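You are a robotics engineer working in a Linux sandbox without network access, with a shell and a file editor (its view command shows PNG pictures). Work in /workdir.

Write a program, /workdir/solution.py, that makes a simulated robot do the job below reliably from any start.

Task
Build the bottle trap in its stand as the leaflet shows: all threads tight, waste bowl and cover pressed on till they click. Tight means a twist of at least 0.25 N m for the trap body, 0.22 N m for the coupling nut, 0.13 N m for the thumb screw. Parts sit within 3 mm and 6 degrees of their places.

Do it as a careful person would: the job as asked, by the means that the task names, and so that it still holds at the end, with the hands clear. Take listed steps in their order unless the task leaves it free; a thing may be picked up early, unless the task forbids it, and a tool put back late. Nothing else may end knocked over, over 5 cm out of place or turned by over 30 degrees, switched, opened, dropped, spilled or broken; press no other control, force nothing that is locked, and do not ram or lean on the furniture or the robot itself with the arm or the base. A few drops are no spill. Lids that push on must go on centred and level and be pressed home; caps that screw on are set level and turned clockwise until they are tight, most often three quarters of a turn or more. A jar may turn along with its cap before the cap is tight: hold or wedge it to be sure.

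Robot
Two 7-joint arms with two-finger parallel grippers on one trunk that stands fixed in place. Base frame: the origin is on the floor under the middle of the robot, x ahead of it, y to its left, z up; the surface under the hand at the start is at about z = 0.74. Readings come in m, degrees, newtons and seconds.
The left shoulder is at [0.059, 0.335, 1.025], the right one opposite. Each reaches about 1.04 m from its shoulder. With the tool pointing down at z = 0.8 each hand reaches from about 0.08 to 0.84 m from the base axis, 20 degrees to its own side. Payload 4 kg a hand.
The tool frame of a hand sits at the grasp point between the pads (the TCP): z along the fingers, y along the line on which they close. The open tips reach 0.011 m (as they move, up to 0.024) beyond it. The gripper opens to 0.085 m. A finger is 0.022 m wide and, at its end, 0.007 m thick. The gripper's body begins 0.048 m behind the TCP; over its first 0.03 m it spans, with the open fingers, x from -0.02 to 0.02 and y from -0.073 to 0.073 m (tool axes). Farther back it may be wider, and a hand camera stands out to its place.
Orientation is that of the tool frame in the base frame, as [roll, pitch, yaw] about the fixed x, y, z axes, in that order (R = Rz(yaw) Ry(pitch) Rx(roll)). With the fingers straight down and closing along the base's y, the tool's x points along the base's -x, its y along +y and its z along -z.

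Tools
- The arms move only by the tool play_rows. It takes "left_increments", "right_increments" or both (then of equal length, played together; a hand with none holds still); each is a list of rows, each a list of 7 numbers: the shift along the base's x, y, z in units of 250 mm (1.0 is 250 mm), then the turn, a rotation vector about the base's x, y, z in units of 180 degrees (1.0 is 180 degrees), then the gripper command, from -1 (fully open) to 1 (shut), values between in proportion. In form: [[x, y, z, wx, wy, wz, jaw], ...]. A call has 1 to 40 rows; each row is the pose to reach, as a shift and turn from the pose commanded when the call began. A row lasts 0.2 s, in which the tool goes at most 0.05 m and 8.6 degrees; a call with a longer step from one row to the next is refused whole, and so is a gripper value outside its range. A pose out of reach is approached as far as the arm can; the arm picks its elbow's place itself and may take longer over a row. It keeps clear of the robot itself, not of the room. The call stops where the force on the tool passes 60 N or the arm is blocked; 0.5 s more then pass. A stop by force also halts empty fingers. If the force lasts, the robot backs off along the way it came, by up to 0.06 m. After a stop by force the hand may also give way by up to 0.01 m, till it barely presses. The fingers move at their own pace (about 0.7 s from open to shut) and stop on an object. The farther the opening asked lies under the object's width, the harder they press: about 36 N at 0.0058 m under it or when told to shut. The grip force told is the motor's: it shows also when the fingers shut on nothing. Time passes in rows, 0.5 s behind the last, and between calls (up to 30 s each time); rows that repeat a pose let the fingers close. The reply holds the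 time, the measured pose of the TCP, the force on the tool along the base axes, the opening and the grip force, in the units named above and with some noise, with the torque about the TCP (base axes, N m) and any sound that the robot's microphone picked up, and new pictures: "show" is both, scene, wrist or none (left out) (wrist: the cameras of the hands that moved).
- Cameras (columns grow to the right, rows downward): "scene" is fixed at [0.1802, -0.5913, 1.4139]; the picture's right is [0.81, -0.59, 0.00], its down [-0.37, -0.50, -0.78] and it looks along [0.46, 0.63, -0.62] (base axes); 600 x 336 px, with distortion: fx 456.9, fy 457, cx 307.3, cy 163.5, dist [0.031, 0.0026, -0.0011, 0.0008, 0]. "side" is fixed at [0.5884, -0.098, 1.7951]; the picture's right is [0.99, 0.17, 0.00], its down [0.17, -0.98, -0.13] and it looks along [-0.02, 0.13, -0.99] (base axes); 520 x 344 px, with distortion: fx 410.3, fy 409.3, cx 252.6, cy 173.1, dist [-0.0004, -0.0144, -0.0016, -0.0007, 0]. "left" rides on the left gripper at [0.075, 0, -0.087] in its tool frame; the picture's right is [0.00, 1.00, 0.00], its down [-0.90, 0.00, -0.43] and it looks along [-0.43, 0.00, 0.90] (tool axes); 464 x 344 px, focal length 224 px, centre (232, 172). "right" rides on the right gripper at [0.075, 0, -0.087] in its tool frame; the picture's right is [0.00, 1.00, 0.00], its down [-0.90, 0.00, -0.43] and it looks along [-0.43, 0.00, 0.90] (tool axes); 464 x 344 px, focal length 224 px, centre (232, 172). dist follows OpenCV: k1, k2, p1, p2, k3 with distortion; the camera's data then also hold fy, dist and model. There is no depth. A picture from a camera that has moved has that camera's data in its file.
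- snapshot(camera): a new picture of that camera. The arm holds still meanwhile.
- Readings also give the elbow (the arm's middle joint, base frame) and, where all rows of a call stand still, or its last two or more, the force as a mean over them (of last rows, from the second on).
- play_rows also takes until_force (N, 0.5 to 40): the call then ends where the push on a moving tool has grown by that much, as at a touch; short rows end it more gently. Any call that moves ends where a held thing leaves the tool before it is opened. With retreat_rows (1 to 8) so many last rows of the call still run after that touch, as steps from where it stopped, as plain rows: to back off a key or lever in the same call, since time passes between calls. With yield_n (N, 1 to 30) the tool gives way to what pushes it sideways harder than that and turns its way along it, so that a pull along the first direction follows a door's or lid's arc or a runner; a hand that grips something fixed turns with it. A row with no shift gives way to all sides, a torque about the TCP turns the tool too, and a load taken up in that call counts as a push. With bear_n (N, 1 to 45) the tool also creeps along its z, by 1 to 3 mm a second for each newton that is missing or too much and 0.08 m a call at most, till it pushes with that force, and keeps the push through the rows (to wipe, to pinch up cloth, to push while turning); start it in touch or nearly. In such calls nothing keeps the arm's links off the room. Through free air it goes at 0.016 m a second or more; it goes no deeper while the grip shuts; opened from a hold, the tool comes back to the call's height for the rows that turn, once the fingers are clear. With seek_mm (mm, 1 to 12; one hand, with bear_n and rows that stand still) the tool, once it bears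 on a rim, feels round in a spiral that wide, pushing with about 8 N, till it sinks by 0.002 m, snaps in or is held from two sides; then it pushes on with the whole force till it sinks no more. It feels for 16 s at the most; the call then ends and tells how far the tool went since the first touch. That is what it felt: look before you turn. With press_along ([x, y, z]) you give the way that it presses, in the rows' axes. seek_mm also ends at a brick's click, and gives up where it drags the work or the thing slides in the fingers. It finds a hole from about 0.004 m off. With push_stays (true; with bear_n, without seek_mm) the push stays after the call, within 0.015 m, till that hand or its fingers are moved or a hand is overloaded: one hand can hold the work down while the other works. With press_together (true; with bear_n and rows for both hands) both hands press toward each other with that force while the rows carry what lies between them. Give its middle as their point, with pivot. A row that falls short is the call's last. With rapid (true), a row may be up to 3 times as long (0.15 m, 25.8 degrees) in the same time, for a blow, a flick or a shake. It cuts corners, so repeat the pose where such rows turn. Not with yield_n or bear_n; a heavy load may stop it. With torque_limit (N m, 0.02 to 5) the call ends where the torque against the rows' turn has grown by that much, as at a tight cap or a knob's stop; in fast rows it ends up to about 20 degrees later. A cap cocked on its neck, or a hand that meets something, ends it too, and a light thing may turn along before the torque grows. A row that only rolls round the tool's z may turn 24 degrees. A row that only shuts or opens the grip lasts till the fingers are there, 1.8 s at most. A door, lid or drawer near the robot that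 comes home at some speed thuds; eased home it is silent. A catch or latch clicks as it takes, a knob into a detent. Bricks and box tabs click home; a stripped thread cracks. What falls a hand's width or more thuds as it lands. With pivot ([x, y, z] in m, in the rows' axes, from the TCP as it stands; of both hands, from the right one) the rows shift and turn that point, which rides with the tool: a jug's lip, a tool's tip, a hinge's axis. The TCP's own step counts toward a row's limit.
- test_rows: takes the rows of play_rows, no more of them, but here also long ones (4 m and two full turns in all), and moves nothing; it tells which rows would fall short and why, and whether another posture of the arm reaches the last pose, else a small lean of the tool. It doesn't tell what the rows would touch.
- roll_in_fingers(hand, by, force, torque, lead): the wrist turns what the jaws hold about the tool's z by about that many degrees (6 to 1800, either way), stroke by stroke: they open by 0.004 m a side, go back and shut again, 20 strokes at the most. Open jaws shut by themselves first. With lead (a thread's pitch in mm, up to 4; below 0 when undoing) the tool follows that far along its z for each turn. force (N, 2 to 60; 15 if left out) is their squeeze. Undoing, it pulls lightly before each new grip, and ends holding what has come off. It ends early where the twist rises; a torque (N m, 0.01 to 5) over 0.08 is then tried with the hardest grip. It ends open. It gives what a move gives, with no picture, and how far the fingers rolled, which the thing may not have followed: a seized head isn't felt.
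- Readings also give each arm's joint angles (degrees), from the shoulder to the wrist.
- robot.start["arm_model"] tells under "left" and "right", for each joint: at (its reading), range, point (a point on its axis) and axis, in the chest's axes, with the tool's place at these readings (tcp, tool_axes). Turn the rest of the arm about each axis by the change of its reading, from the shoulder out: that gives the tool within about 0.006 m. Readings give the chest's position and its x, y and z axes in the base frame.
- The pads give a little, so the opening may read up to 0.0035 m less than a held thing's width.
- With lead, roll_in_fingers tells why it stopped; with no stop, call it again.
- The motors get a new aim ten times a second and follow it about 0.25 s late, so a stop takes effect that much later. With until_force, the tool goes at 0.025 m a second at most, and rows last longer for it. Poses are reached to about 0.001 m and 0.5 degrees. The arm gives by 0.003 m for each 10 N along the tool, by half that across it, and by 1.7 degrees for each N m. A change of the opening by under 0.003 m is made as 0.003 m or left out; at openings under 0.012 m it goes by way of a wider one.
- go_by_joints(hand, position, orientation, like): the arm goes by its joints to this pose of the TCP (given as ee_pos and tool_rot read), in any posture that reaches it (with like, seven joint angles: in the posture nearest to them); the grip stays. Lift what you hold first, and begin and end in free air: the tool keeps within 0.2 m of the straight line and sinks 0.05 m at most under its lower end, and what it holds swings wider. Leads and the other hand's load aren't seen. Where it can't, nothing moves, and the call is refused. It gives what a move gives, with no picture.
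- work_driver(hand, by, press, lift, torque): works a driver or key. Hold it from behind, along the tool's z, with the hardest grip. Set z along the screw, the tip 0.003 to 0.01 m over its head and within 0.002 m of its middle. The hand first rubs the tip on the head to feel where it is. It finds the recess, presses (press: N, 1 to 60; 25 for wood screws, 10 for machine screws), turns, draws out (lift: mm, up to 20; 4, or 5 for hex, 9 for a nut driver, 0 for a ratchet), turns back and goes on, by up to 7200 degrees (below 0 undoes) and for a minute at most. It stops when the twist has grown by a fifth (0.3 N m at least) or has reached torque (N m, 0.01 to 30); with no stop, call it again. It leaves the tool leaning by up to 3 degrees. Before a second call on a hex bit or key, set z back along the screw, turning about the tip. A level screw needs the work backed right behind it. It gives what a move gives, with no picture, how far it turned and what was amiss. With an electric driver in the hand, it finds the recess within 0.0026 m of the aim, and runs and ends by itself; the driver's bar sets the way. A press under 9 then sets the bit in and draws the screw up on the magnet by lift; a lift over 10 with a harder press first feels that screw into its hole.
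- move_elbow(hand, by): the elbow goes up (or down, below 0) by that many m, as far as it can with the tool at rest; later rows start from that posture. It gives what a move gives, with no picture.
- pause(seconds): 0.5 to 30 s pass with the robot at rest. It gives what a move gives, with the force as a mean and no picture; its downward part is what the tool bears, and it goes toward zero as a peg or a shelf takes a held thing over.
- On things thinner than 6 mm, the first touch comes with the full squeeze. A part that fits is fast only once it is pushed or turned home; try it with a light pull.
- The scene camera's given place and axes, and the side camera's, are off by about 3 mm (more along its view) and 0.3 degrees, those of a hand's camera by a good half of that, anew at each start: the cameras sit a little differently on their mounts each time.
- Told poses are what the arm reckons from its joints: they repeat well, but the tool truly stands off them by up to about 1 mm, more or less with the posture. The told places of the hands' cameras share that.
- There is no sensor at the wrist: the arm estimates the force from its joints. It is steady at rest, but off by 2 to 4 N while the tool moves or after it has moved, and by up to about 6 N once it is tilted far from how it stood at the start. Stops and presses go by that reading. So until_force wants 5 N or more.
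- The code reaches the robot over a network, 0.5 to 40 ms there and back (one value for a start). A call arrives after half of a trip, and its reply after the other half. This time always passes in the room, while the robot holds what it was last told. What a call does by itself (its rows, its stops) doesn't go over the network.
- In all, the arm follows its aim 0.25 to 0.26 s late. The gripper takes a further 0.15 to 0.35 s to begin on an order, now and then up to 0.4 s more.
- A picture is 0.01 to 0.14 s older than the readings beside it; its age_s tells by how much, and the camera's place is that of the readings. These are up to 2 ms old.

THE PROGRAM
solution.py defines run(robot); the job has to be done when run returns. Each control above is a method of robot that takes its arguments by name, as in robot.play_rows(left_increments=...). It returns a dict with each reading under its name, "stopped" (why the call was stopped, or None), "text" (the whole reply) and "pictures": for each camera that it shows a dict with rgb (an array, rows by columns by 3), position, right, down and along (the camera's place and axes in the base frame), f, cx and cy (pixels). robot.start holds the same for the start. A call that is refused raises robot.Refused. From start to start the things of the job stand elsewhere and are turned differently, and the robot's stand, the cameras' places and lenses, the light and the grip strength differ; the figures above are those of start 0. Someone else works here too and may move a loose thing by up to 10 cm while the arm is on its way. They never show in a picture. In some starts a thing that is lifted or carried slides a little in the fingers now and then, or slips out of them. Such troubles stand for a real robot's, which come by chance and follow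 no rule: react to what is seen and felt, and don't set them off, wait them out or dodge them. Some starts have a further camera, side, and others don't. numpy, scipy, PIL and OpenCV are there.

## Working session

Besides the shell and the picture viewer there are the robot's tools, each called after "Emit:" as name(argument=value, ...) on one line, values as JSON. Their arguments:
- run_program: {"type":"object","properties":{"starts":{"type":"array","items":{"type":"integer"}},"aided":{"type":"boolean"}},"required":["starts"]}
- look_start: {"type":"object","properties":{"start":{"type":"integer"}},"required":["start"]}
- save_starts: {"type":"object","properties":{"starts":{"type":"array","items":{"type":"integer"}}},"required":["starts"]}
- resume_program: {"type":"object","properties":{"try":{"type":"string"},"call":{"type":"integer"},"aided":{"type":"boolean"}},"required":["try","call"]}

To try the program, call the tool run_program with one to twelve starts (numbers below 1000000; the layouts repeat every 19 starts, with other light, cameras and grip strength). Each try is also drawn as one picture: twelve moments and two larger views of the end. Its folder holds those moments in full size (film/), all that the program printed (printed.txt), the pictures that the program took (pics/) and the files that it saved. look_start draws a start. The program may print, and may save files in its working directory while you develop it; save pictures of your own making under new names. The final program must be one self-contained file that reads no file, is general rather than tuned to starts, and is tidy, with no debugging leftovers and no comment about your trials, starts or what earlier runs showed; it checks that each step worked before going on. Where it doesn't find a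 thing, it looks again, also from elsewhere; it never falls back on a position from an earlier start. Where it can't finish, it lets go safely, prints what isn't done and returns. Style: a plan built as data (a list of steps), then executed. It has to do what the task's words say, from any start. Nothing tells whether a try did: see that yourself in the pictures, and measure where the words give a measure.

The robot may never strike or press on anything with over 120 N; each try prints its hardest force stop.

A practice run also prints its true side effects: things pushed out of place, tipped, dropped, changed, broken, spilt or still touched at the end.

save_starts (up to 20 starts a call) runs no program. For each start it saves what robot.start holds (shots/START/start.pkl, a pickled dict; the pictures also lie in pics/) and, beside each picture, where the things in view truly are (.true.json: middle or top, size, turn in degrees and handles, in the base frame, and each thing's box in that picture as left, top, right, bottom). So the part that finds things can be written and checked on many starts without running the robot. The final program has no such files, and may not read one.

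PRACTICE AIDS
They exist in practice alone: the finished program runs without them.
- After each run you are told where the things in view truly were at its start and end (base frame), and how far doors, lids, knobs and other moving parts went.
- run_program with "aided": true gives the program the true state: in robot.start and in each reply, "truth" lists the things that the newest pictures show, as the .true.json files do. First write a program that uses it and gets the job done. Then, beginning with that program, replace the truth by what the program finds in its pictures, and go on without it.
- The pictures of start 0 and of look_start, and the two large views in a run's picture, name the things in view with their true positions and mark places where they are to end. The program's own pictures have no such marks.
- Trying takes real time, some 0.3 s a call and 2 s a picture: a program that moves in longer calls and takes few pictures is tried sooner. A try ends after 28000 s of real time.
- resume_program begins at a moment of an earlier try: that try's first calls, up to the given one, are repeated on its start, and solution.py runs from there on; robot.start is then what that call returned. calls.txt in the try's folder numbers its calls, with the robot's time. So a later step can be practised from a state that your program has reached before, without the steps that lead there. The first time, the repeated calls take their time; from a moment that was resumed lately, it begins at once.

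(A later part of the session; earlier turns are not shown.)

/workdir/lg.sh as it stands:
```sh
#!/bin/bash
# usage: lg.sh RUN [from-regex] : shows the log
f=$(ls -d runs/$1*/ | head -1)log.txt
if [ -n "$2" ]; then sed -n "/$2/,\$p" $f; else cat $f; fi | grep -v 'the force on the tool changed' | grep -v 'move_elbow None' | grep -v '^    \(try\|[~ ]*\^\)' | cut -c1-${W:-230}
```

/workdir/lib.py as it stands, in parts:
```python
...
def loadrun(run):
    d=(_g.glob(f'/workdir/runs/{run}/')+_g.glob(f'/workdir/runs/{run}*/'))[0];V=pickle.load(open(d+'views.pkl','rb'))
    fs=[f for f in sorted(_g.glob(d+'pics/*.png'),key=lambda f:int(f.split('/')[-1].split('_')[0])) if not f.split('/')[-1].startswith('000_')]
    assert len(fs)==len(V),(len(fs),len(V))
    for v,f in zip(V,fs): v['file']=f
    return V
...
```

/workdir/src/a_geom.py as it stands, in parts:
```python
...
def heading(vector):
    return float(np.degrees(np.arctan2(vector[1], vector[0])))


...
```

```bash
cd /workdir && W=210 ./lg.sh 047_start1 'place ==== trap body' | head -190
```

```text
 212  311.1  place ==== trap body
 212  311.1    pick trap body left pitch 0 w 42 cost 3.8 posture [ 0.61 62.    3.89] -> [ 0.66 76.27 -2.42]
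 217  324.4      confirm: 0.75/0.78 [640.8 221.  755.8] yaw 89.4 tilt 0.2 TRUE [641. 221.] yaw 90.0 tilt 0 z [0.756, 0.832]
 220  326.5      confirm: 0.73/0.78 [640.7 221.3 755.8] yaw 89.2 tilt 0.2 TRUE [641. 221.] yaw 90.0 tilt 0 z [0.756, 0.832]
 227  333.3      grip: l [640.7 221.7 844.6] F[-0.8 -0.3  1.5] T[ 0.07 -0.14 -0.04] w 41.6 g 35
 231  338.6    check_held: in hand [-0.   1.2 88.8] axis [  0.04   0.05 -57.3 ] | [538.1  27.1 855.5] yaw 75.3 tilt 0.2 TRUE [538.  27.] yaw 76.0 tilt 0 z [0.856, 0.932]
 231  338.6    find_tower: stand 0.78 [586.    1.  755.7] yaw -0.1 tilt 0.0 | trap cup [586.1   1.5 775.7] yaw 60.3 tilt 0.0 TRUE [586.   2.] yaw -90.0 tilt 0 z [0.776, 0.834]
 236  345.3    feel: False l [587.    2.5 915.4] F[-1.4  1.2  6.3] T[-0.04 -0.01  0.14] w 41.6 g 35 goal [586.6   2.7 911.5] foot 826.6
 236  345.3    let_go  part [586.4   1.  826.6] yaw 75.3 tilt 0.3
 241  349.1    inspect: True 0.70 [586.3   0.8 826.7] yaw 75.0 tilt 0.4 vs [586.1   1.5 826.7] TRUE [586.   2.] yaw 76.0 tilt 0 z [0.827, 0.903]
 241  349.1  point ==== trap body
 260  378.8    find_tower: stand 0.78 [585.9   1.  755.7] yaw -0.2 tilt 0.0 | trap body [586.6   0.8 826.7] yaw 75.6 tilt 0.0 TRUE [586.   2.] yaw 76.0 tilt 0 z [0.827, 0.903]
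 283  400.7  screw ==== trap body
 291  421.6    find_tower: stand 0.79 [585.2  -0.7 755.7] yaw 0.0 tilt 0.0 | trap body [585.5  -0.1 826.7] yaw -77.9 tilt 0.0 TRUE [586.   1.] yaw -76.0 tilt 0 z [0.826, 0.902]
 306  439.6    stroke: twist 0.00 left 810 r [585.7   0.8 915.1] F[ 1.2 -1.7  1.1] T[0.04 0.18 0.16] w 52.1 g 0 yaw -102.6
 319  458.1    stroke: twist 0.00 left 540 r [585.9  -0.1 912. ] F[ 0.1 -1.2  0.9] T[ 0.04  0.09 -0.02] w 52.1 g 0 yaw -102.3
 326  472.6    stroke: twist 0.00 left 270 r [586.    0.4 910.5] F[ 0.  -1.5  2.5] T[0.01 0.01 0.11] w 52.1 g 0 yaw -102.3
 339  492.2      ! play_rows stopped in row 2 (right hand): the torque grew by the amount asked; the commanded pose is now the measured one
 350  504.1    stroke: twist 0.48 left 49 r [587.8  -3.1 906.9] F[1.2 0.7 2.5] T[-0.22  0.15  0.08] w 52.5 g 0 yaw -53.8
 362  517.8      ! play_rows stopped in row 3 (right hand): the torque grew by the amount asked; the commanded pose is now the measured one
 375  531.7    stroke: twist 0.37 left 33 r [589.8  -2.6 907.8] F[ 1.  -0.3  1.8] T[-0.2   0.28 -0.05] w 51.7 g 0 yaw 151.6
 376  532.6  place ==== dip pipe
 376  532.6    pick dip pipe left pitch 0 w 32 cost 3.9 posture [ 0.52 54.16 -6.29] -> [ 0.67 81.07 -2.53]
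 380  541.1      confirm: 0.67/0.69 [547.3 254.7 756.1] yaw -3.0 tilt 0.1 TRUE [547. 255.] yaw 146.0 tilt 0 z [0.756, 0.883]
 383  543.0      confirm: 0.65/0.69 [547.  254.8 756.1] yaw -3.0 tilt 0.2 TRUE [547. 255.] yaw 146.0 tilt 0 z [0.756, 0.883]
 399  556.8      grip: l [546.5 254.9 876.9] F[-0.3  0.2  0.4] T[ 0.08  0.09 -0.21] w 31.5 g 35
 403  561.7    check_held: in hand [  0.5   1.2 120.8] axis [  0.15   0.04 -57.3 ] | [538.4  25.8 908.9] yaw -30.0 tilt 0.2 TRUE [539.  26.] yaw 119.0 tilt 1 z [0.908, 1.036]
 403  561.7  recover #### TowerMoved('the stand is not where it was')
 405  564.3    put_away dip pipe
 408  567.0      check_held: in hand [ -0.    1.3 120.7] axis [  0.14   0.07 -57.3 ] | [494.4 175.6 916.6] yaw -3.0 tilt 0.1 TRUE [495. 176.] yaw 146.0 tilt 1 z [0.916, 1.044]
 410  571.6      feel: True l [495.2 178.  877. ] F[ 0.9 -0.1  2. ] T[-0.13  0.11  0.04] w 31.5 g 35 goal [494.9 176.9 873. ] foot 756.2
 410  571.6      let_go  part [495.3 176.3 756.2] yaw -3.0 tilt 0.1
 428  598.8  place ==== dip pipe
 428  598.8    pick dip pipe left pitch 0 w 32 cost 3.8 posture [ 0.49 51.07 13.05] -> [ 0.67 80.94 -2.19]
 432  607.6      confirm: 0.66/0.69 [495.9 176.8 756.2] yaw -3.0 tilt 0.3 TRUE [496. 177.] yaw 146.0 tilt 0 z [0.756, 0.883]
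 435  609.4      confirm: 0.67/0.69 [495.8 176.7 756.1] yaw -3.0 tilt 0.3 TRUE [496. 177.] yaw 146.0 tilt 0 z [0.756, 0.883]
 451  623.5      grip: l [495.6 176.7 877.6] F[ 0.4 -0.7 -0.3] T[ 0.09  0.05 -0.03] w 31.9 g 35
 455  628.2    check_held: in hand [ -1.5   1.4 121.4] axis [  0.28  -0.09 -57.3 ] | [535.9  26.6 908.6] yaw -0.2 tilt 0.1 TRUE [536.  27.] yaw 148.0 tilt 1 z [0.908, 1.036]
 455  628.2    find_tower: stand 0.71 [585.1   0.9 755.7] yaw -60.6 tilt 0.0 | trap body [585.2   1.2 820.9] yaw -105.0 tilt 0.0 TRUE [585.   1.] yaw 2.0 tilt 0 z [0.821, 0.897]
 461  640.8    feel: False l [587.    1.5 946.4] F[-0.1  1.9  7. ] T[-0.27  0.3   0.02] w 31.9 g 35 goal [586.6   1.8 942.5] foot 825.0
 461  640.8    let_go  part [585.5   0.5 825. ] yaw -0.2 tilt 0.2
 466  644.8    inspect: True 0.55 [586.8   0.2 824.5] yaw -0.2 tilt 0.8 vs [585.2   1.2 825.1] TRUE [586.   1.] yaw 148.0 tilt 0 z [0.825, 0.952]
 466  644.8  place ==== pipe washer
 466  644.8    pick pipe washer left pitch 0 w 8 cost 3.3 posture [  0.42  31.86 -28.9 ] -> [  0.65  76.57 -30.76]
 469  648.2      confirm: 0.63/0.69 [460.7 221.  763.3] yaw -0.0 tilt 0.0 TRUE [461. 221.] yaw -90.0 tilt 0 z [0.763, 0.77]
 472  650.8      confirm: 0.75/0.69 [460.7 221.1 763.3] yaw -0.0 tilt 0.0 TRUE [461. 221.] yaw -90.0 tilt 0 z [0.763, 0.77]
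 479  656.9      grip: l [456.8 237.  791.2] F[0.1 1.1 1.2] T[-0.32  0.22  0.07] w 7.6 g 35
 483  662.3    check_held: in hand [-1.  17.6 27.2] axis [ -0.02  -1.38 -57.28] | [529.9  -0.3 964.3] yaw -15.4 tilt 1.5 TRUE [530.  -1.] yaw -108.0 tilt 1 z [0.964, 0.972]
 483  662.3    find_tower: stand 0.76 [585.    1.  755.7] yaw -60.6 tilt 0.0 | dip pipe [585.7   0.9 825.2] yaw -0.2 tilt 0.0 TRUE [586.   1.] yaw 148.0 tilt 0 z [0.825, 0.952]
 487  665.6    check_held: in hand [-1.3 18.4 27.3] axis [  0.37  -1.03 -57.29] | [585.9   0.5 959.8] yaw -15.5 tilt 0.2 TRUE [586.   1.] yaw -108.0 tilt 1 z [0.959, 0.967]
 501  676.3    let_go  part [585.8   1.6 948.9] yaw -15.2 tilt 0.4
 515  694.5    examine: False 0.62/0.69 [586.    1.3 902.1] yaw -15.4 tilt 9.7 TRUE [586.   2.] yaw -115.0 tilt 0 z [0.9, 0.907]
 515  694.5  recover #### Trouble('the pipe washer does not sit right')
 518  700.7  place ==== pipe washer
 518  700.7    level_ring 
 533  722.3      feel: True l [585.9   0.8 922.8] F[-1.3  1.5  1.4] T[-0.22  0.   -0.09] w 40.7 g 17 goal [585.7   0.9 917.2] 
 547  739.5    examine: True 0.61/0.69 [585.7   0.9 899.7] yaw -15.2 tilt 0.0 TRUE [586.   1.] yaw -117.0 tilt 0 z [0.9, 0.907]
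 547  739.5  place ==== slip ring
 547  739.5    pick slip ring left pitch 0 w 41 cost 3.3 posture [ 0.41 30.24 55.94] -> [ 0.66 78.33 -2.05]
 551  747.2      confirm: 0.62/0.67 [460.9 306.3 763.1] yaw -0.0 tilt 0.0 TRUE [461. 306.] yaw -90.0 tilt 0 z [0.763, 0.768]
 554  749.9      confirm: 0.78/0.67 [461.  306.5 763.1] yaw -0.0 tilt 0.0 TRUE [461. 306.] yaw -90.0 tilt 0 z [0.763, 0.768]
 570  763.0      grip: l [461.3 306.  786. ] F[ 0.3 -1.3  0. ] T[ 0.17  0.23 -0.13] w 40.3 g 35
 574  768.5    check_held: in hand [-1.3  1.3 22.8] axis [ -0.06  -0.01 -57.3 ] | [536.9  28.  964.2] yaw 29.7 tilt 0.0 TRUE [537.  28.] yaw -61.0 tilt 0 z [0.964, 0.969]
 574  768.5    find_tower: stand 0.72 [585.1   0.8 755.7] yaw -60.6 tilt 0.0 | dip pipe [585.7   0.3 825.1] yaw -0.2 tilt 0.0 TRUE [586.   1.] yaw 150.0 tilt 0 z [0.825, 0.952]
 584  781.7    feel: True l [586.9   0.6 929.9] F[-1.1  1.4  1.9] T[-0.07 -0.2  -0.11] w 40.3 g 35 goal [587.5   0.8 925.6] foot 907.0
 584  781.7    let_go  part [585.2   0.1 907. ] yaw 29.7 tilt 0.0
 600  802.4    examine: True 0.58/0.67 [585.7   0.3 906.7] yaw 29.7 tilt 0.0 TRUE [585.   0.] yaw -61.0 tilt 0 z [0.907, 0.912]
 600  802.4  place ==== coupling nut
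 600  802.4    pick coupling nut left pitch 0 w 51 cost 3.9 posture [ 0.59 53.3   0.47] -> [ 0.66 77.99 -2.1 ]
 605  812.7      confirm: 0.88/0.73 [641.  339.  756.2] yaw -0.3 tilt 0.1 TRUE [641. 339.] yaw 60.0 tilt 0 z [0.756, 0.785]
 608  815.3      confirm: 0.73/0.73 [641.3 339.3 756.2] yaw -0.2 tilt 0.1 TRUE [641. 339.] yaw 60.0 tilt 0 z [0.756, 0.785]
 621  826.6      grip: l [641.1 339.2 789.7] F[-0.2  0.5  0.4] T[-0.15  0.16 -0.07] w 50.4 g 35
 625  832.5    check_held: in hand [ 0.5  0.9 33.5] axis [ -0.1  -0.1 -57.3] | [538.1  26.9 963.5] yaw -30.1 tilt 0.2 TRUE [538.  26.] yaw 30.0 tilt 0 z [0.963, 0.992]
 625  832.5    find_tower: stand 0.71 [585.1   0.8 755.7] yaw -60.6 tilt 0.0 | dip pipe [585.3   0.2 825.1] yaw -0.2 tilt 0.0 TRUE [585.   1.] yaw 151.0 tilt 0 z [0.825, 0.952]
 635  846.8    feel: False l [585.4   1.5 926.4] F[-0.4  1.9  6.4] T[-0.13 -0.03 -0.08] w 50.4 g 34 goal [585.3   1.2 922.2] foot 892.9
 635  846.8    let_go  part [585.7   0.3 892.9] yaw -30.0 tilt 0.5
 640  850.6    inspect: True 0.49 [585.2   1.  893.3] yaw -30.1 tilt 0.9 vs [585.3   0.2 892.7] TRUE [585.   1.] yaw 29.0 tilt 0 z [0.893, 0.922]
 640  850.6  screw ==== coupling nut
 648  871.5    find_tower: stand 0.75 [584.3  -0.3 755.7] yaw -60.3 tilt 0.0 | coupling nut [584.1  -0.4 892.8] yaw -30.0 tilt 0.0 TRUE [585.   1.] yaw 29.0 tilt 0 z [0.893, 0.922]
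 662  889.0    stroke: twist 0.00 left 810 r [584.6  -0.8 925.3] F[-0.6 -1.5  2.6] T[ 0.09 -0.23  0.05] w 60.9 g 0 yaw -102.6
 675  907.6    stroke: twist 0.00 left 540 r [584.7  -0.6 923.9] F[0.8 0.7 3.5] T[-0.31 -0.01  0.01] w 60.9 g 0 yaw -102.2
 688  926.1    stroke: twist 0.00 left 271 r [584.6   0.3 921.2] F[-0.8  1.2  1.9] T[-0.39 -0.19  0.05] w 60.9 g 0 yaw -101.7
 703  950.2    stroke: twist 0.00 left 2 r [584.2  -0.8 917.4] F[-0.4  0.   2.5] T[-0.1  -0.21 -0.09] w 60.9 g 0 yaw -101.1
 715  964.5      ! play_rows stopped in row 3 (right hand): the torque grew by the amount asked; the commanded pose is now the measured one
 728  978.4    stroke: twist 0.19 left 0 r [585.1   0.1 912. ] F[0.8 0.  2.9] T[-0.12 -0.04  0.  ] w 61.1 g 0 yaw 149.2
 740  988.8      ! play_rows stopped in row 3 (right hand): the torque grew by the amount asked; the commanded pose is now the measured one
 747  996.0    stroke: twist 0.52 left 0 r [584.8   1.3 919.3] F[0.7 0.4 0.6] T[-0.12  0.06 -0.12] w 61.1 g 0 yaw 160.5
 759 1006.6      ! play_rows stopped in row 4 (right hand): the torque grew by the amount asked; the commanded pose is now the measured one
 766 1013.8    stroke: twist 0.54 left 0 r [584.6   0.8 917.2] F[ 0.1 -0.3  2.3] T[-0.09 -0.03 -0.01] w 61.1 g 0 yaw 158.2
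 767 1014.9  place ==== waste bowl
 767 1014.9    pick waste bowl right pitch 0 w 48 cost 3.7 posture [ 0.46 40.75 -2.83] -> [ 0.68 89.18  2.91]
 772 1023.2      confirm: 0.76/0.77 [ 460.8 -130.1  756.4] yaw 0.1 tilt 0.1 TRUE [ 461. -129.] yaw -90.0 tilt 0 z [0.756, 0.804]
 775 1025.7      confirm: 0.70/0.77 [ 460.8 -130.   756.5] yaw 0.1 tilt 0.1 TRUE [ 461. -129.] yaw -90.0 tilt 0 z [0.756, 0.804]
 785 1034.3      grip: r [ 460.7 -130.   819.6] F[ 1.6 -0.6  2.9] T[-0.02  0.15 -0.02] w 48.1 g 35
 789 1039.0    check_held: in hand [ 0.4 -0.5 63.1] axis [ -0.1    0.23 -57.3 ] | [535.7 -28.1 963.9] yaw -0.4 tilt 0.3 TRUE [536. -27.] yaw -91.0 tilt 0 z [0.963, 1.012]
 789 1039.0    find_tower: stand 0.75 [584.8   0.5 755.7] yaw -60.5 tilt 0.0 | dip pipe [584.9   0.3 825.1] yaw -0.2 tilt 0.0 TRUE [585.   1.] yaw 147.0 tilt 0 z [0.825, 0.952]
 799 1049.1    feel: False r [584.7   0.8 998.6] F[ 0.5 -1.   7.4] T[-0.13  0.08  0.06] w 48.1 g 35 goal [584.8   0.  994. ] foot 935.5
 799 1049.1    let_go  part [585.1   1.1 935.5] yaw -0.4 tilt 0.3
 804 1052.9    inspect: True 0.56 [584.8   0.6 935.8] yaw -0.4 tilt 0.1 vs [584.9   0.3 934.9] TRUE [585.   2.] yaw -91.0 tilt 0 z [0.935, 0.983]
 804 1052.9  press ==== waste bowl
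 807 1054.7    find_tower: stand 0.67 [584.9   0.4 755.7] yaw -60.6 tilt 0.0 | waste bowl [584.2   0.3 935. ] yaw -0.4 tilt 0.0 TRUE [585.   2.] yaw -91.0 tilt 0 z [0.935, 0.983]
 829 1075.0    ! play_rows None heard: snap
 832 1077.8  place ==== waste gasket
 832 1077.8    pick waste gasket right pitch 0 w 8 cost 3.6 posture [ 0.52 44.44 35.43] -> [ 0.67 86.33 46.29]
 835 1081.8      confirm: 0.57/0.70 [ 548.9 -132.2  763.3] yaw -0.0 tilt 0.0 TRUE [ 550. -131.] yaw -88.0 tilt 0 z [0.763, 0.768]
 838 1084.6      confirm: 0.68/0.70 [ 549.3 -131.7  763.3] yaw -0.0 tilt 0.0 TRUE [ 550. -131.] yaw -88.0 tilt 0 z [0.763, 0.768]
 854 1097.0      grip: r [ 542.7 -156.6  790. ] F[0.2 0.6 1.6] T[-0.26 -0.07  0.07] w 7.1 g 35
 858 1101.9    check_held: in hand [ -0.1 -26.4  25.9] axis [  0.63   1.74 -57.27] | [531.8  15.3 994.7] yaw -0.6 tilt 1.6 TRUE [532.  16.] yaw -89.0 tilt 1 z [0.994, 1.0]
 858 1101.9    find_tower: stand 0.67 [584.9   0.4 755.7] yaw -60.6 tilt 0.0 | waste bowl [585.2   0.4 933.8] yaw -60.3 tilt 0.0 TRUE [586.   1.] yaw -92.0 tilt 0 z [0.934, 0.982]
 862 1105.6    check_held: in hand [ -0.2 -26.6  26. ] axis [  1.05   1.7  -57.27] | [584.8   0.5 990.4] yaw -0.6 tilt 0.2 TRUE [585.   1.] yaw -89.0 tilt 0 z [0.99, 0.995]
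 872 1113.5    let_go  part [585.7   0.5 980.4] yaw -0.7 tilt 0.1
 886 1130.9    examine: True 0.48/0.70 [585.2   0.4 974.1] yaw -0.7 tilt 0.0 TRUE [585.   1.] yaw -90.0 tilt 0 z [0.974, 0.979]
 886 1130.9  place ==== fibre washer
 886 1130.9    pick fibre washer right pitch 0 w 60 cost 4.1 posture [  0.62  57.83 -55.56] -> [ 0.68 89.49  2.91]
 890 1137.6      confirm: 0.68/0.82 [ 640.3 -130.1  763.3] yaw 0.1 tilt 0.0 TRUE [ 641. -128.] yaw -90.0 tilt 0 z [0.763, 0.767]
 893 1140.5      confirm: 0.79/0.82 [ 640.5 -130.1  763.3] yaw 0.1 tilt 0.0 TRUE [ 641. -128.] yaw -90.0 tilt 0 z [0.763, 0.767]
 909 1153.2      grip: r [ 640.8 -129.6  783.1] F[-0.1  1.   3. ] T[-0.26 -0.1  -0.04] w 59.2 g 35
 913 1158.9    check_held: in hand [-0.1 -0.2 19.8] axis [  0.28   0.24 -57.3 ] | [537.7 -25.9 993.6] yaw -45.3 tilt 0.1 TRUE [539. -24.] yaw -136.0 tilt 0 z [0.993, 0.997]
 913 1158.9    find_tower: stand 0.65 [584.8   0.4 755.7] yaw -60.6 tilt 0.0 | waste bowl [585.    0.1 933.7] yaw -60.3 tilt 0.0 TRUE [586.   1.] yaw -91.0 tilt 0 z [0.934, 0.982]
 918 1164.0    feel: False r [585.6   0.6 999.1] F[-1.5 -0.4  8.3] T[-0.19 -0.06  0.05] w 59.2 g 34 goal [585.1   0.  994.7] foot 979.2
 918 1164.0    let_go  part [585.6   0.8 979.2] yaw -45.3 tilt 0.4
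 934 1184.0    examine: True 0.61/0.82 [585.    0.1 978.9] yaw -45.3 tilt 0.0 TRUE [586.   2.] yaw -136.0 tilt 0 z [0.979, 0.983]
 934 1184.0  place ==== waste strainer
 934 1184.0    pick waste strainer right pitch 0 w 59 cost 3.6 posture [ 0.44 34.12 -4.51] -> [ 0.69 90.25  2.9 ]
 938 1193.3      confirm: 0.74/0.84 [ 487.  -257.1  756.3] yaw -0.0 tilt 0.1 TRUE [ 487. -256.] yaw -54.0 tilt 0 z [0.756, 0.775]
 941 1196.2      confirm: 0.74/0.84 [ 486.9 -256.9  756.3] yaw -0.0 tilt 0.1 TRUE [ 487. -256.] yaw -54.0 tilt 0 z [0.756, 0.775]
 954 1207.3      grip: r [ 486.9 -256.8  787.2] F[-0.3 -0.5  0.8] T[-0.03 -0.2  -0.03] w 59.6 g 34
 958 1212.8    check_held: in hand [-0.1  0.  30.9] axis [  0.05  -0.25 -57.3 ] | [536.4 -27.3 994.3] yaw 14.7 tilt 0.1 TRUE [537. -26.] yaw -39.0 tilt 0 z [0.994, 1.013]
 958 1212.8    find_tower: stand 0.64 [584.6   0.4 755.7] yaw -60.6 tilt 0.0 | waste bowl [585.1   0.3 933.7] yaw -60.3 tilt 0.0 TRUE [586.   1.] yaw -91.0 tilt 0 z [0.934, 0.982]
 968 1221.8    feel: False r [ 585.6    0.7 1002.7] F[-2.   0.6  3.4] T[-0.17 -0.36 -0.01] w 59.6 g 34 goal [ 585.3    0.3 1002.3] foot 971.8
 968 1221.8    let_go  part [585.4   0.8 971.8] yaw 14.7 tilt 0.1
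 972 1224.9    inspect: True 0.67 [584.9   0.4 966.4] yaw 14.7 tilt 1.2 vs [585.1   0.3 966.9] TRUE [586.   2.] yaw -39.0 tilt 0 z [0.967, 0.986]
 972 1224.9  place ==== thumb screw
 972 1224.9    pick thumb screw right pitch 50 w 18 cost 3.8 posture [ 0.57 55.48 55.97] -> [   0.45   33.16 -103.26]
 977 1234.0        search ['thumb screw']
 991 1254.3        search: [('thumb screw', '[ 663.3 -184.8  764.9] yaw 169.2 tilt 90.0', 'TRUE [ 660. -205.] yaw 169.0 tilt 90 z [0.754, 0.776]')]
 991 1254.3  recover #### Trouble('moved: thumb screw')
 994 1260.7  place ==== thumb screw
 994 1260.7    pick thumb screw right pitch 70 w 18 cost 4.1 posture [  0.58  48.88 -96.15] -> [ 0.38 52.99 28.23]
 997 1264.4      confirm: 0.70/0.70 [ 663.4 -185.2  764.9] yaw 169.6 tilt 90.0 TRUE [ 660. -205.] yaw 169.0 tilt 90 z [0.754, 0.776]
1000 1267.4      confirm: 0.76/0.70 [ 663.6 -185.3  764.9] yaw 169.4 tilt 90.0 TRUE [ 660. -205.] yaw 169.0 tilt 90 z [0.754, 0.776]
1004 1271.5      grip: r [ 656.  -227.2  784.7] F[-1.4 -0.3  1. ] T[-0.14 -0.24 -0.02] w 18.1 g 34
1010 1284.2    check_held: in hand [33.4 -0.1 33.1] axis [-53.84   0.12 -19.61] | [613.1  47.4 997.6] yaw -30.1 tilt 0.2 TRUE [613.  48.] yaw -102.0 tilt 0 z [0.997, 1.04]
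1010 1284.2  recover #### TowerMoved('the stand is not where it was')
1012 1286.4    put_away thumb screw
1017 1296.9      check_held: in hand [34.4 -0.3 33.1] axis [-53.83   0.15 -19.64] | [ 498.9 -141.9 1014.9] yaw 169.2 tilt 90.1 TRUE [ 495. -163.] yaw 169.0 tilt 90 z [1.003, 1.026]
1019 1301.8      feel: True r [ 490.8 -186.2  784.5] F[-1.5 -1.4  1.5] T[ 0.11 -0.29 -0.13] w 18.1 g 35 goal [ 491.  -186.4  780.3] foot 765.2
1019 1301.8      let_go  part [ 498.7 -143.2  765.2] yaw 169.2 tilt 90.1
1036 1327.7  place ==== thumb screw
1036 1327.7    pick thumb screw right pitch 70 w 18 cost 4.9 posture [   0.42   29.1  -110.36] -> [ 0.38 52.93 28.01]
1041 1337.5      confirm: 0.65/0.70 [ 497.3 -143.1  764.9] yaw 168.5 tilt 90.0 TRUE [ 494. -164.] yaw 169.0 tilt 90 z [0.753, 0.777]
1045 1342.1      confirm: 0.70/0.70 [ 497.3 -143.7  764.8] yaw 169.0 tilt 90.0 TRUE [ 494. -164.] yaw 169.0 tilt 90 z [0.753, 0.777]
1050 1347.0      grip: r [ 489.2 -185.5  784.9] F[-0.7 -1.3  0.6] T[ 0.   -0.32 -0.02] w 18.1 g 35
1056 1360.0    check_held: in hand [34.2 -0.1 33.3] axis [-53.86   0.15 -19.54] | [612.8  46.5 996.9] yaw -30.5 tilt 0.3 TRUE [613.  47.] yaw -99.0 tilt 0 z [0.997, 1.04]
1056 1360.0  recover #### TowerMoved('the stand is not where it was')
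1058 1362.2    put_away thumb screw
1063 1372.7      check_held: in hand [34.  -0.1 33.4] axis [-53.84   0.19 -19.6 ] | [ 499.2 -142.9 1013.7] yaw 168.9 tilt 90.2 TRUE [ 495. -164.] yaw 169.0 tilt 90 z [1.002, 1.026]
1065 1377.5      feel: True r [ 491.  -185.   784.1] F[-2.   0.6  0.3] T[-0.09 -0.42 -0.18] w 18.1 g 34 goal [ 490.8 -186.1  780.6] foot 764.5
1065 1377.5      let_go  part [ 499.4 -142.4  764.5] yaw 168.9 tilt 90.2
1082 1405.7  place ==== thumb screw
1082 1405.7    pick thumb screw right pitch 70 w 18 cost 5.1 posture [ 0.42 28.9  69.83] -> [  0.64  95.21 120.4 ]
1085 1410.4      confirm: 0.65/0.70 [ 504.4 -144.2  764.9] yaw 168.3 tilt 90.0 TRUE [ 500. -164.] yaw -12.0 tilt 90 z [0.754, 0.775]
1088 1413.4      confirm: 0.69/0.70 [ 505.1 -144.1  764.8] yaw 167.7 tilt 90.0 TRUE [ 500. -164.] yaw -12.0 tilt 90 z [0.754, 0.775]
1099 1422.6      grip: r [ 495.9 -185.8  784.8] F[0.1 0.7 0.6] T[-0.39 -0.03  0.02] w 17.6 g 35
1104 1431.2    check_held: in hand [-42.3   0.1  34.2] axis [ 56.17   0.09 -11.32] | [544.6  41.8 989. ] yaw -135.7 tilt 9.3 TRUE [546.  42.] yaw 123.0 tilt 0 z [0.996, 1.039]
1104 1431.2  recover #### TowerMoved('the stand is not where it was')
1106 1433.4    put_away thumb screw
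1111 1443.1      check_held: in hand [-39.1  -0.3  40.7] axis [ 53.62   0.11 -20.19] | [ 500.8 -243.1 1007.2] yaw 17.6 tilt 80.5 TRUE [ 493. -216.] yaw -117.0 tilt 77 z [1.0, 1.03]
1113 1447.7      feel: False r [ 485.8 -196.8  786.3] F[-0.4  0.6  2.3] T[-0.31 -0.18 -0.12] w 17.6 g 35 goal [ 486.  -196.6  785.2] foot 761.8
1113 1447.7      let_go  part [ 501.2 -245.2  761.8] yaw 17.7 tilt 89.8
1132 1479.5  place ==== thumb screw
1132 1479.5    pick thumb screw left pitch 40 w 18 cost 3.2 posture [  0.47  31.51 -23.9 ] -> [ 0.5  36.59 72.91]
1137 1491.4        search ['thumb screw']
1151 1513.5        search: [('thumb screw', '[ 499.4 -239.9  764.7] yaw 17.1 tilt 90.0', 'TRUE [ 493. -217.] yaw -162.0 tilt 90 z [0.754, 0.775]')]
1151 1513.5  recover #### Trouble('moved: thumb screw')
1154 1522.1  place ==== thumb screw
1154 1522.1    pick thumb screw left pitch 70 w 18 cost 3.7 posture [ 0.59 34.33 36.55] -> [  0.39  53.43 -29.12]
1159 1533.5      confirm: 0.71/0.70 [ 500.1 -238.9  764.7] yaw 17.7 tilt 90.0 TRUE [ 493. -217.] yaw -162.0 tilt 90 z [0.754, 0.775]
1162 1536.5      confirm: 0.69/0.70 [ 500.2 -237.9  764.7] yaw 17.4 tilt 90.0 TRUE [ 493. -217.] yaw -162.0 tilt 90 z [0.754, 0.775]
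1178 1549.6      grip: l [ 488.  -196.4  785.2] F[-0.2 -1.8 -0.6] T[ 0.22  0.05 -0.19] w 17.6 g 35
1184 1561.9    check_held: in hand [33.1 -0.4 33.9] axis [-53.87  -0.16 -19.51] | [612.  -48.  998.5] yaw -150.7 tilt 0.1 TRUE [612. -49.] yaw 107.0 tilt 0 z [0.999, 1.042]
1184 1561.9  recover #### TowerMoved('the stand is not where it was')
1186 1564.2    put_away thumb screw
1191 1574.7      check_held: in hand [30.9  0.2 40.1] axis [-52.34  -0.38 -23.31] | [ 581.2  133.8 1007.4] yaw 17.2 tilt 85.9 TRUE [574. 154.] yaw -163.0 tilt 90 z [1.003, 1.025]
1193 1579.4      feel: False l [568.3 176.8 785.1] F[-0.9 -0.3  1. ] T[0.26 0.02 0.08] w 17.6 g 34 goal [568.4 177.3 784.8] foot 760.9
1193 1579.4      let_go  part [581.5 134.3 760.9] yaw 17.3 tilt 89.8
1210 1606.4  place ==== thumb screw
1210 1606.4    pick thumb screw left pitch 60 w 18 cost 4.5 posture [  0.46  34.77 -60.42] -> [  0.48  55.   123.87]
1215 1620.0      confirm: 0.71/0.70 [581.3 133.9 764.8] yaw 17.8 tilt 90.0 TRUE [574. 155.] yaw -163.0 tilt 90 z [0.754, 0.775]
1218 1622.8      confirm: 0.74/0.70 [580.7 131.9 764.7] yaw 16.6 tilt 89.9 TRUE [574. 155.] yaw -163.0 tilt 90 z [0.754, 0.775]
```

```bash
cd /workdir && cat > u1.py <<'E'
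from lib import *
for run in ('047_start1','047_start2','047_start3','047_start5'):
    V=loadrun(run);last=None
    print(run)
    for i,v in enumerate(V):
        t=v['truth'].get('trap stand');b=v['truth'].get('trap body');c=v['truth'].get('trap cup')
        k=(t['yaw'],tuple(t['centre']),b['yaw'],None if v['stand'] is None else round(heading(v['stand'][:3,0])))
        if k!=last: print(i,v['call'],k,c['yaw'])
        last=k
E
python3 u1.py
```

```text
047_start1
0 3 (-90.0, (0.586, 0.001, 0.773), 90.0, None) -23.0
2 11 (-90.0, (0.586, 0.001, 0.773), 90.0, 0) -23.0
30 231 (-90.0, (0.586, 0.001, 0.773), 76.0, 0) -90.0
36 291 (-90.0, (0.586, 0.001, 0.773), -76.0, 0) -91.0
37 380 (-150.0, (0.585, 0.001, 0.773), 2.0, 0) -153.0
45 432 (-150.0, (0.585, 0.001, 0.773), 2.0, -60) -153.0
68 640 (-150.0, (0.585, 0.001, 0.773), 3.0, -60) -152.0
70 772 (-151.0, (0.586, 0.002, 0.773), 0.0, -60) -153.0
75 835 (-151.0, (0.586, 0.002, 0.773), 1.0, -60) -153.0
105 1041 (-151.0, (0.586, 0.002, 0.773), 1.0, -61) -152.0
047_start2
0 3 (-90.0, (0.586, 0.051, 0.773), -2.0, None) -90.0
2 12 (-90.0, (0.586, 0.051, 0.773), -2.0, 0) -90.0
46 392 (-90.0, (0.586, 0.051, 0.773), -63.0, 0) -90.0
53 431 (-90.0, (0.586, 0.051, 0.773), 150.0, 0) -90.0
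59 488 (33.0, (0.582, 0.051, 0.773), -82.0, 0) 35.0
64 511 (33.0, (0.582, 0.051, 0.773), -82.0, -57) 35.0
65 603 (33.0, (0.583, 0.051, 0.773), -99.0, -57) 31.0
68 642 (33.0, (0.583, 0.051, 0.773), -98.0, -57) 31.0
101 872 (33.0, (0.583, 0.051, 0.773), -97.0, -57) 32.0
103 978 (33.0, (0.583, 0.05, 0.773), -102.0, -57) 31.0
118 1200 (33.0, (0.583, 0.05, 0.773), -101.0, -57) 32.0
047_start3
0 3 (-90.0, (0.636, -0.049, 0.773), -93.0, None) -90.0
2 11 (-90.0, (0.636, -0.049, 0.773), -93.0, 0) -90.0
27 205 (-90.0, (0.636, -0.049, 0.773), -94.0, 0) -151.0
34 255 (-90.0, (0.636, -0.049, 0.773), 76.0, 0) -151.0
40 314 (-91.0, (0.637, -0.048, 0.773), -78.0, 0) -153.0
41 393 (-149.0, (0.636, -0.047, 0.773), 2.0, 0) 148.0
49 445 (-149.0, (0.636, -0.047, 0.773), 2.0, -59) 148.0
63 584 (-149.0, (0.637, -0.047, 0.773), 2.0, -59) 149.0
69 634 (-149.0, (0.637, -0.047, 0.773), 3.0, -59) 149.0
71 752 (-149.0, (0.637, -0.047, 0.773), 0.0, -59) 148.0
80 857 (-149.0, (0.637, -0.047, 0.773), 3.0, -59) 151.0
047_start5Traceback (most recent call last):
  File "/workdir/u1.py", line 7, in <module>
    k=(t['yaw'],tuple(t['centre']),b['yaw'],None if v['stand'] is None else round(heading(v['stand'][:3,0])))
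       ~^^^^^^^
TypeError: 'NoneType' object is not subscriptable
```

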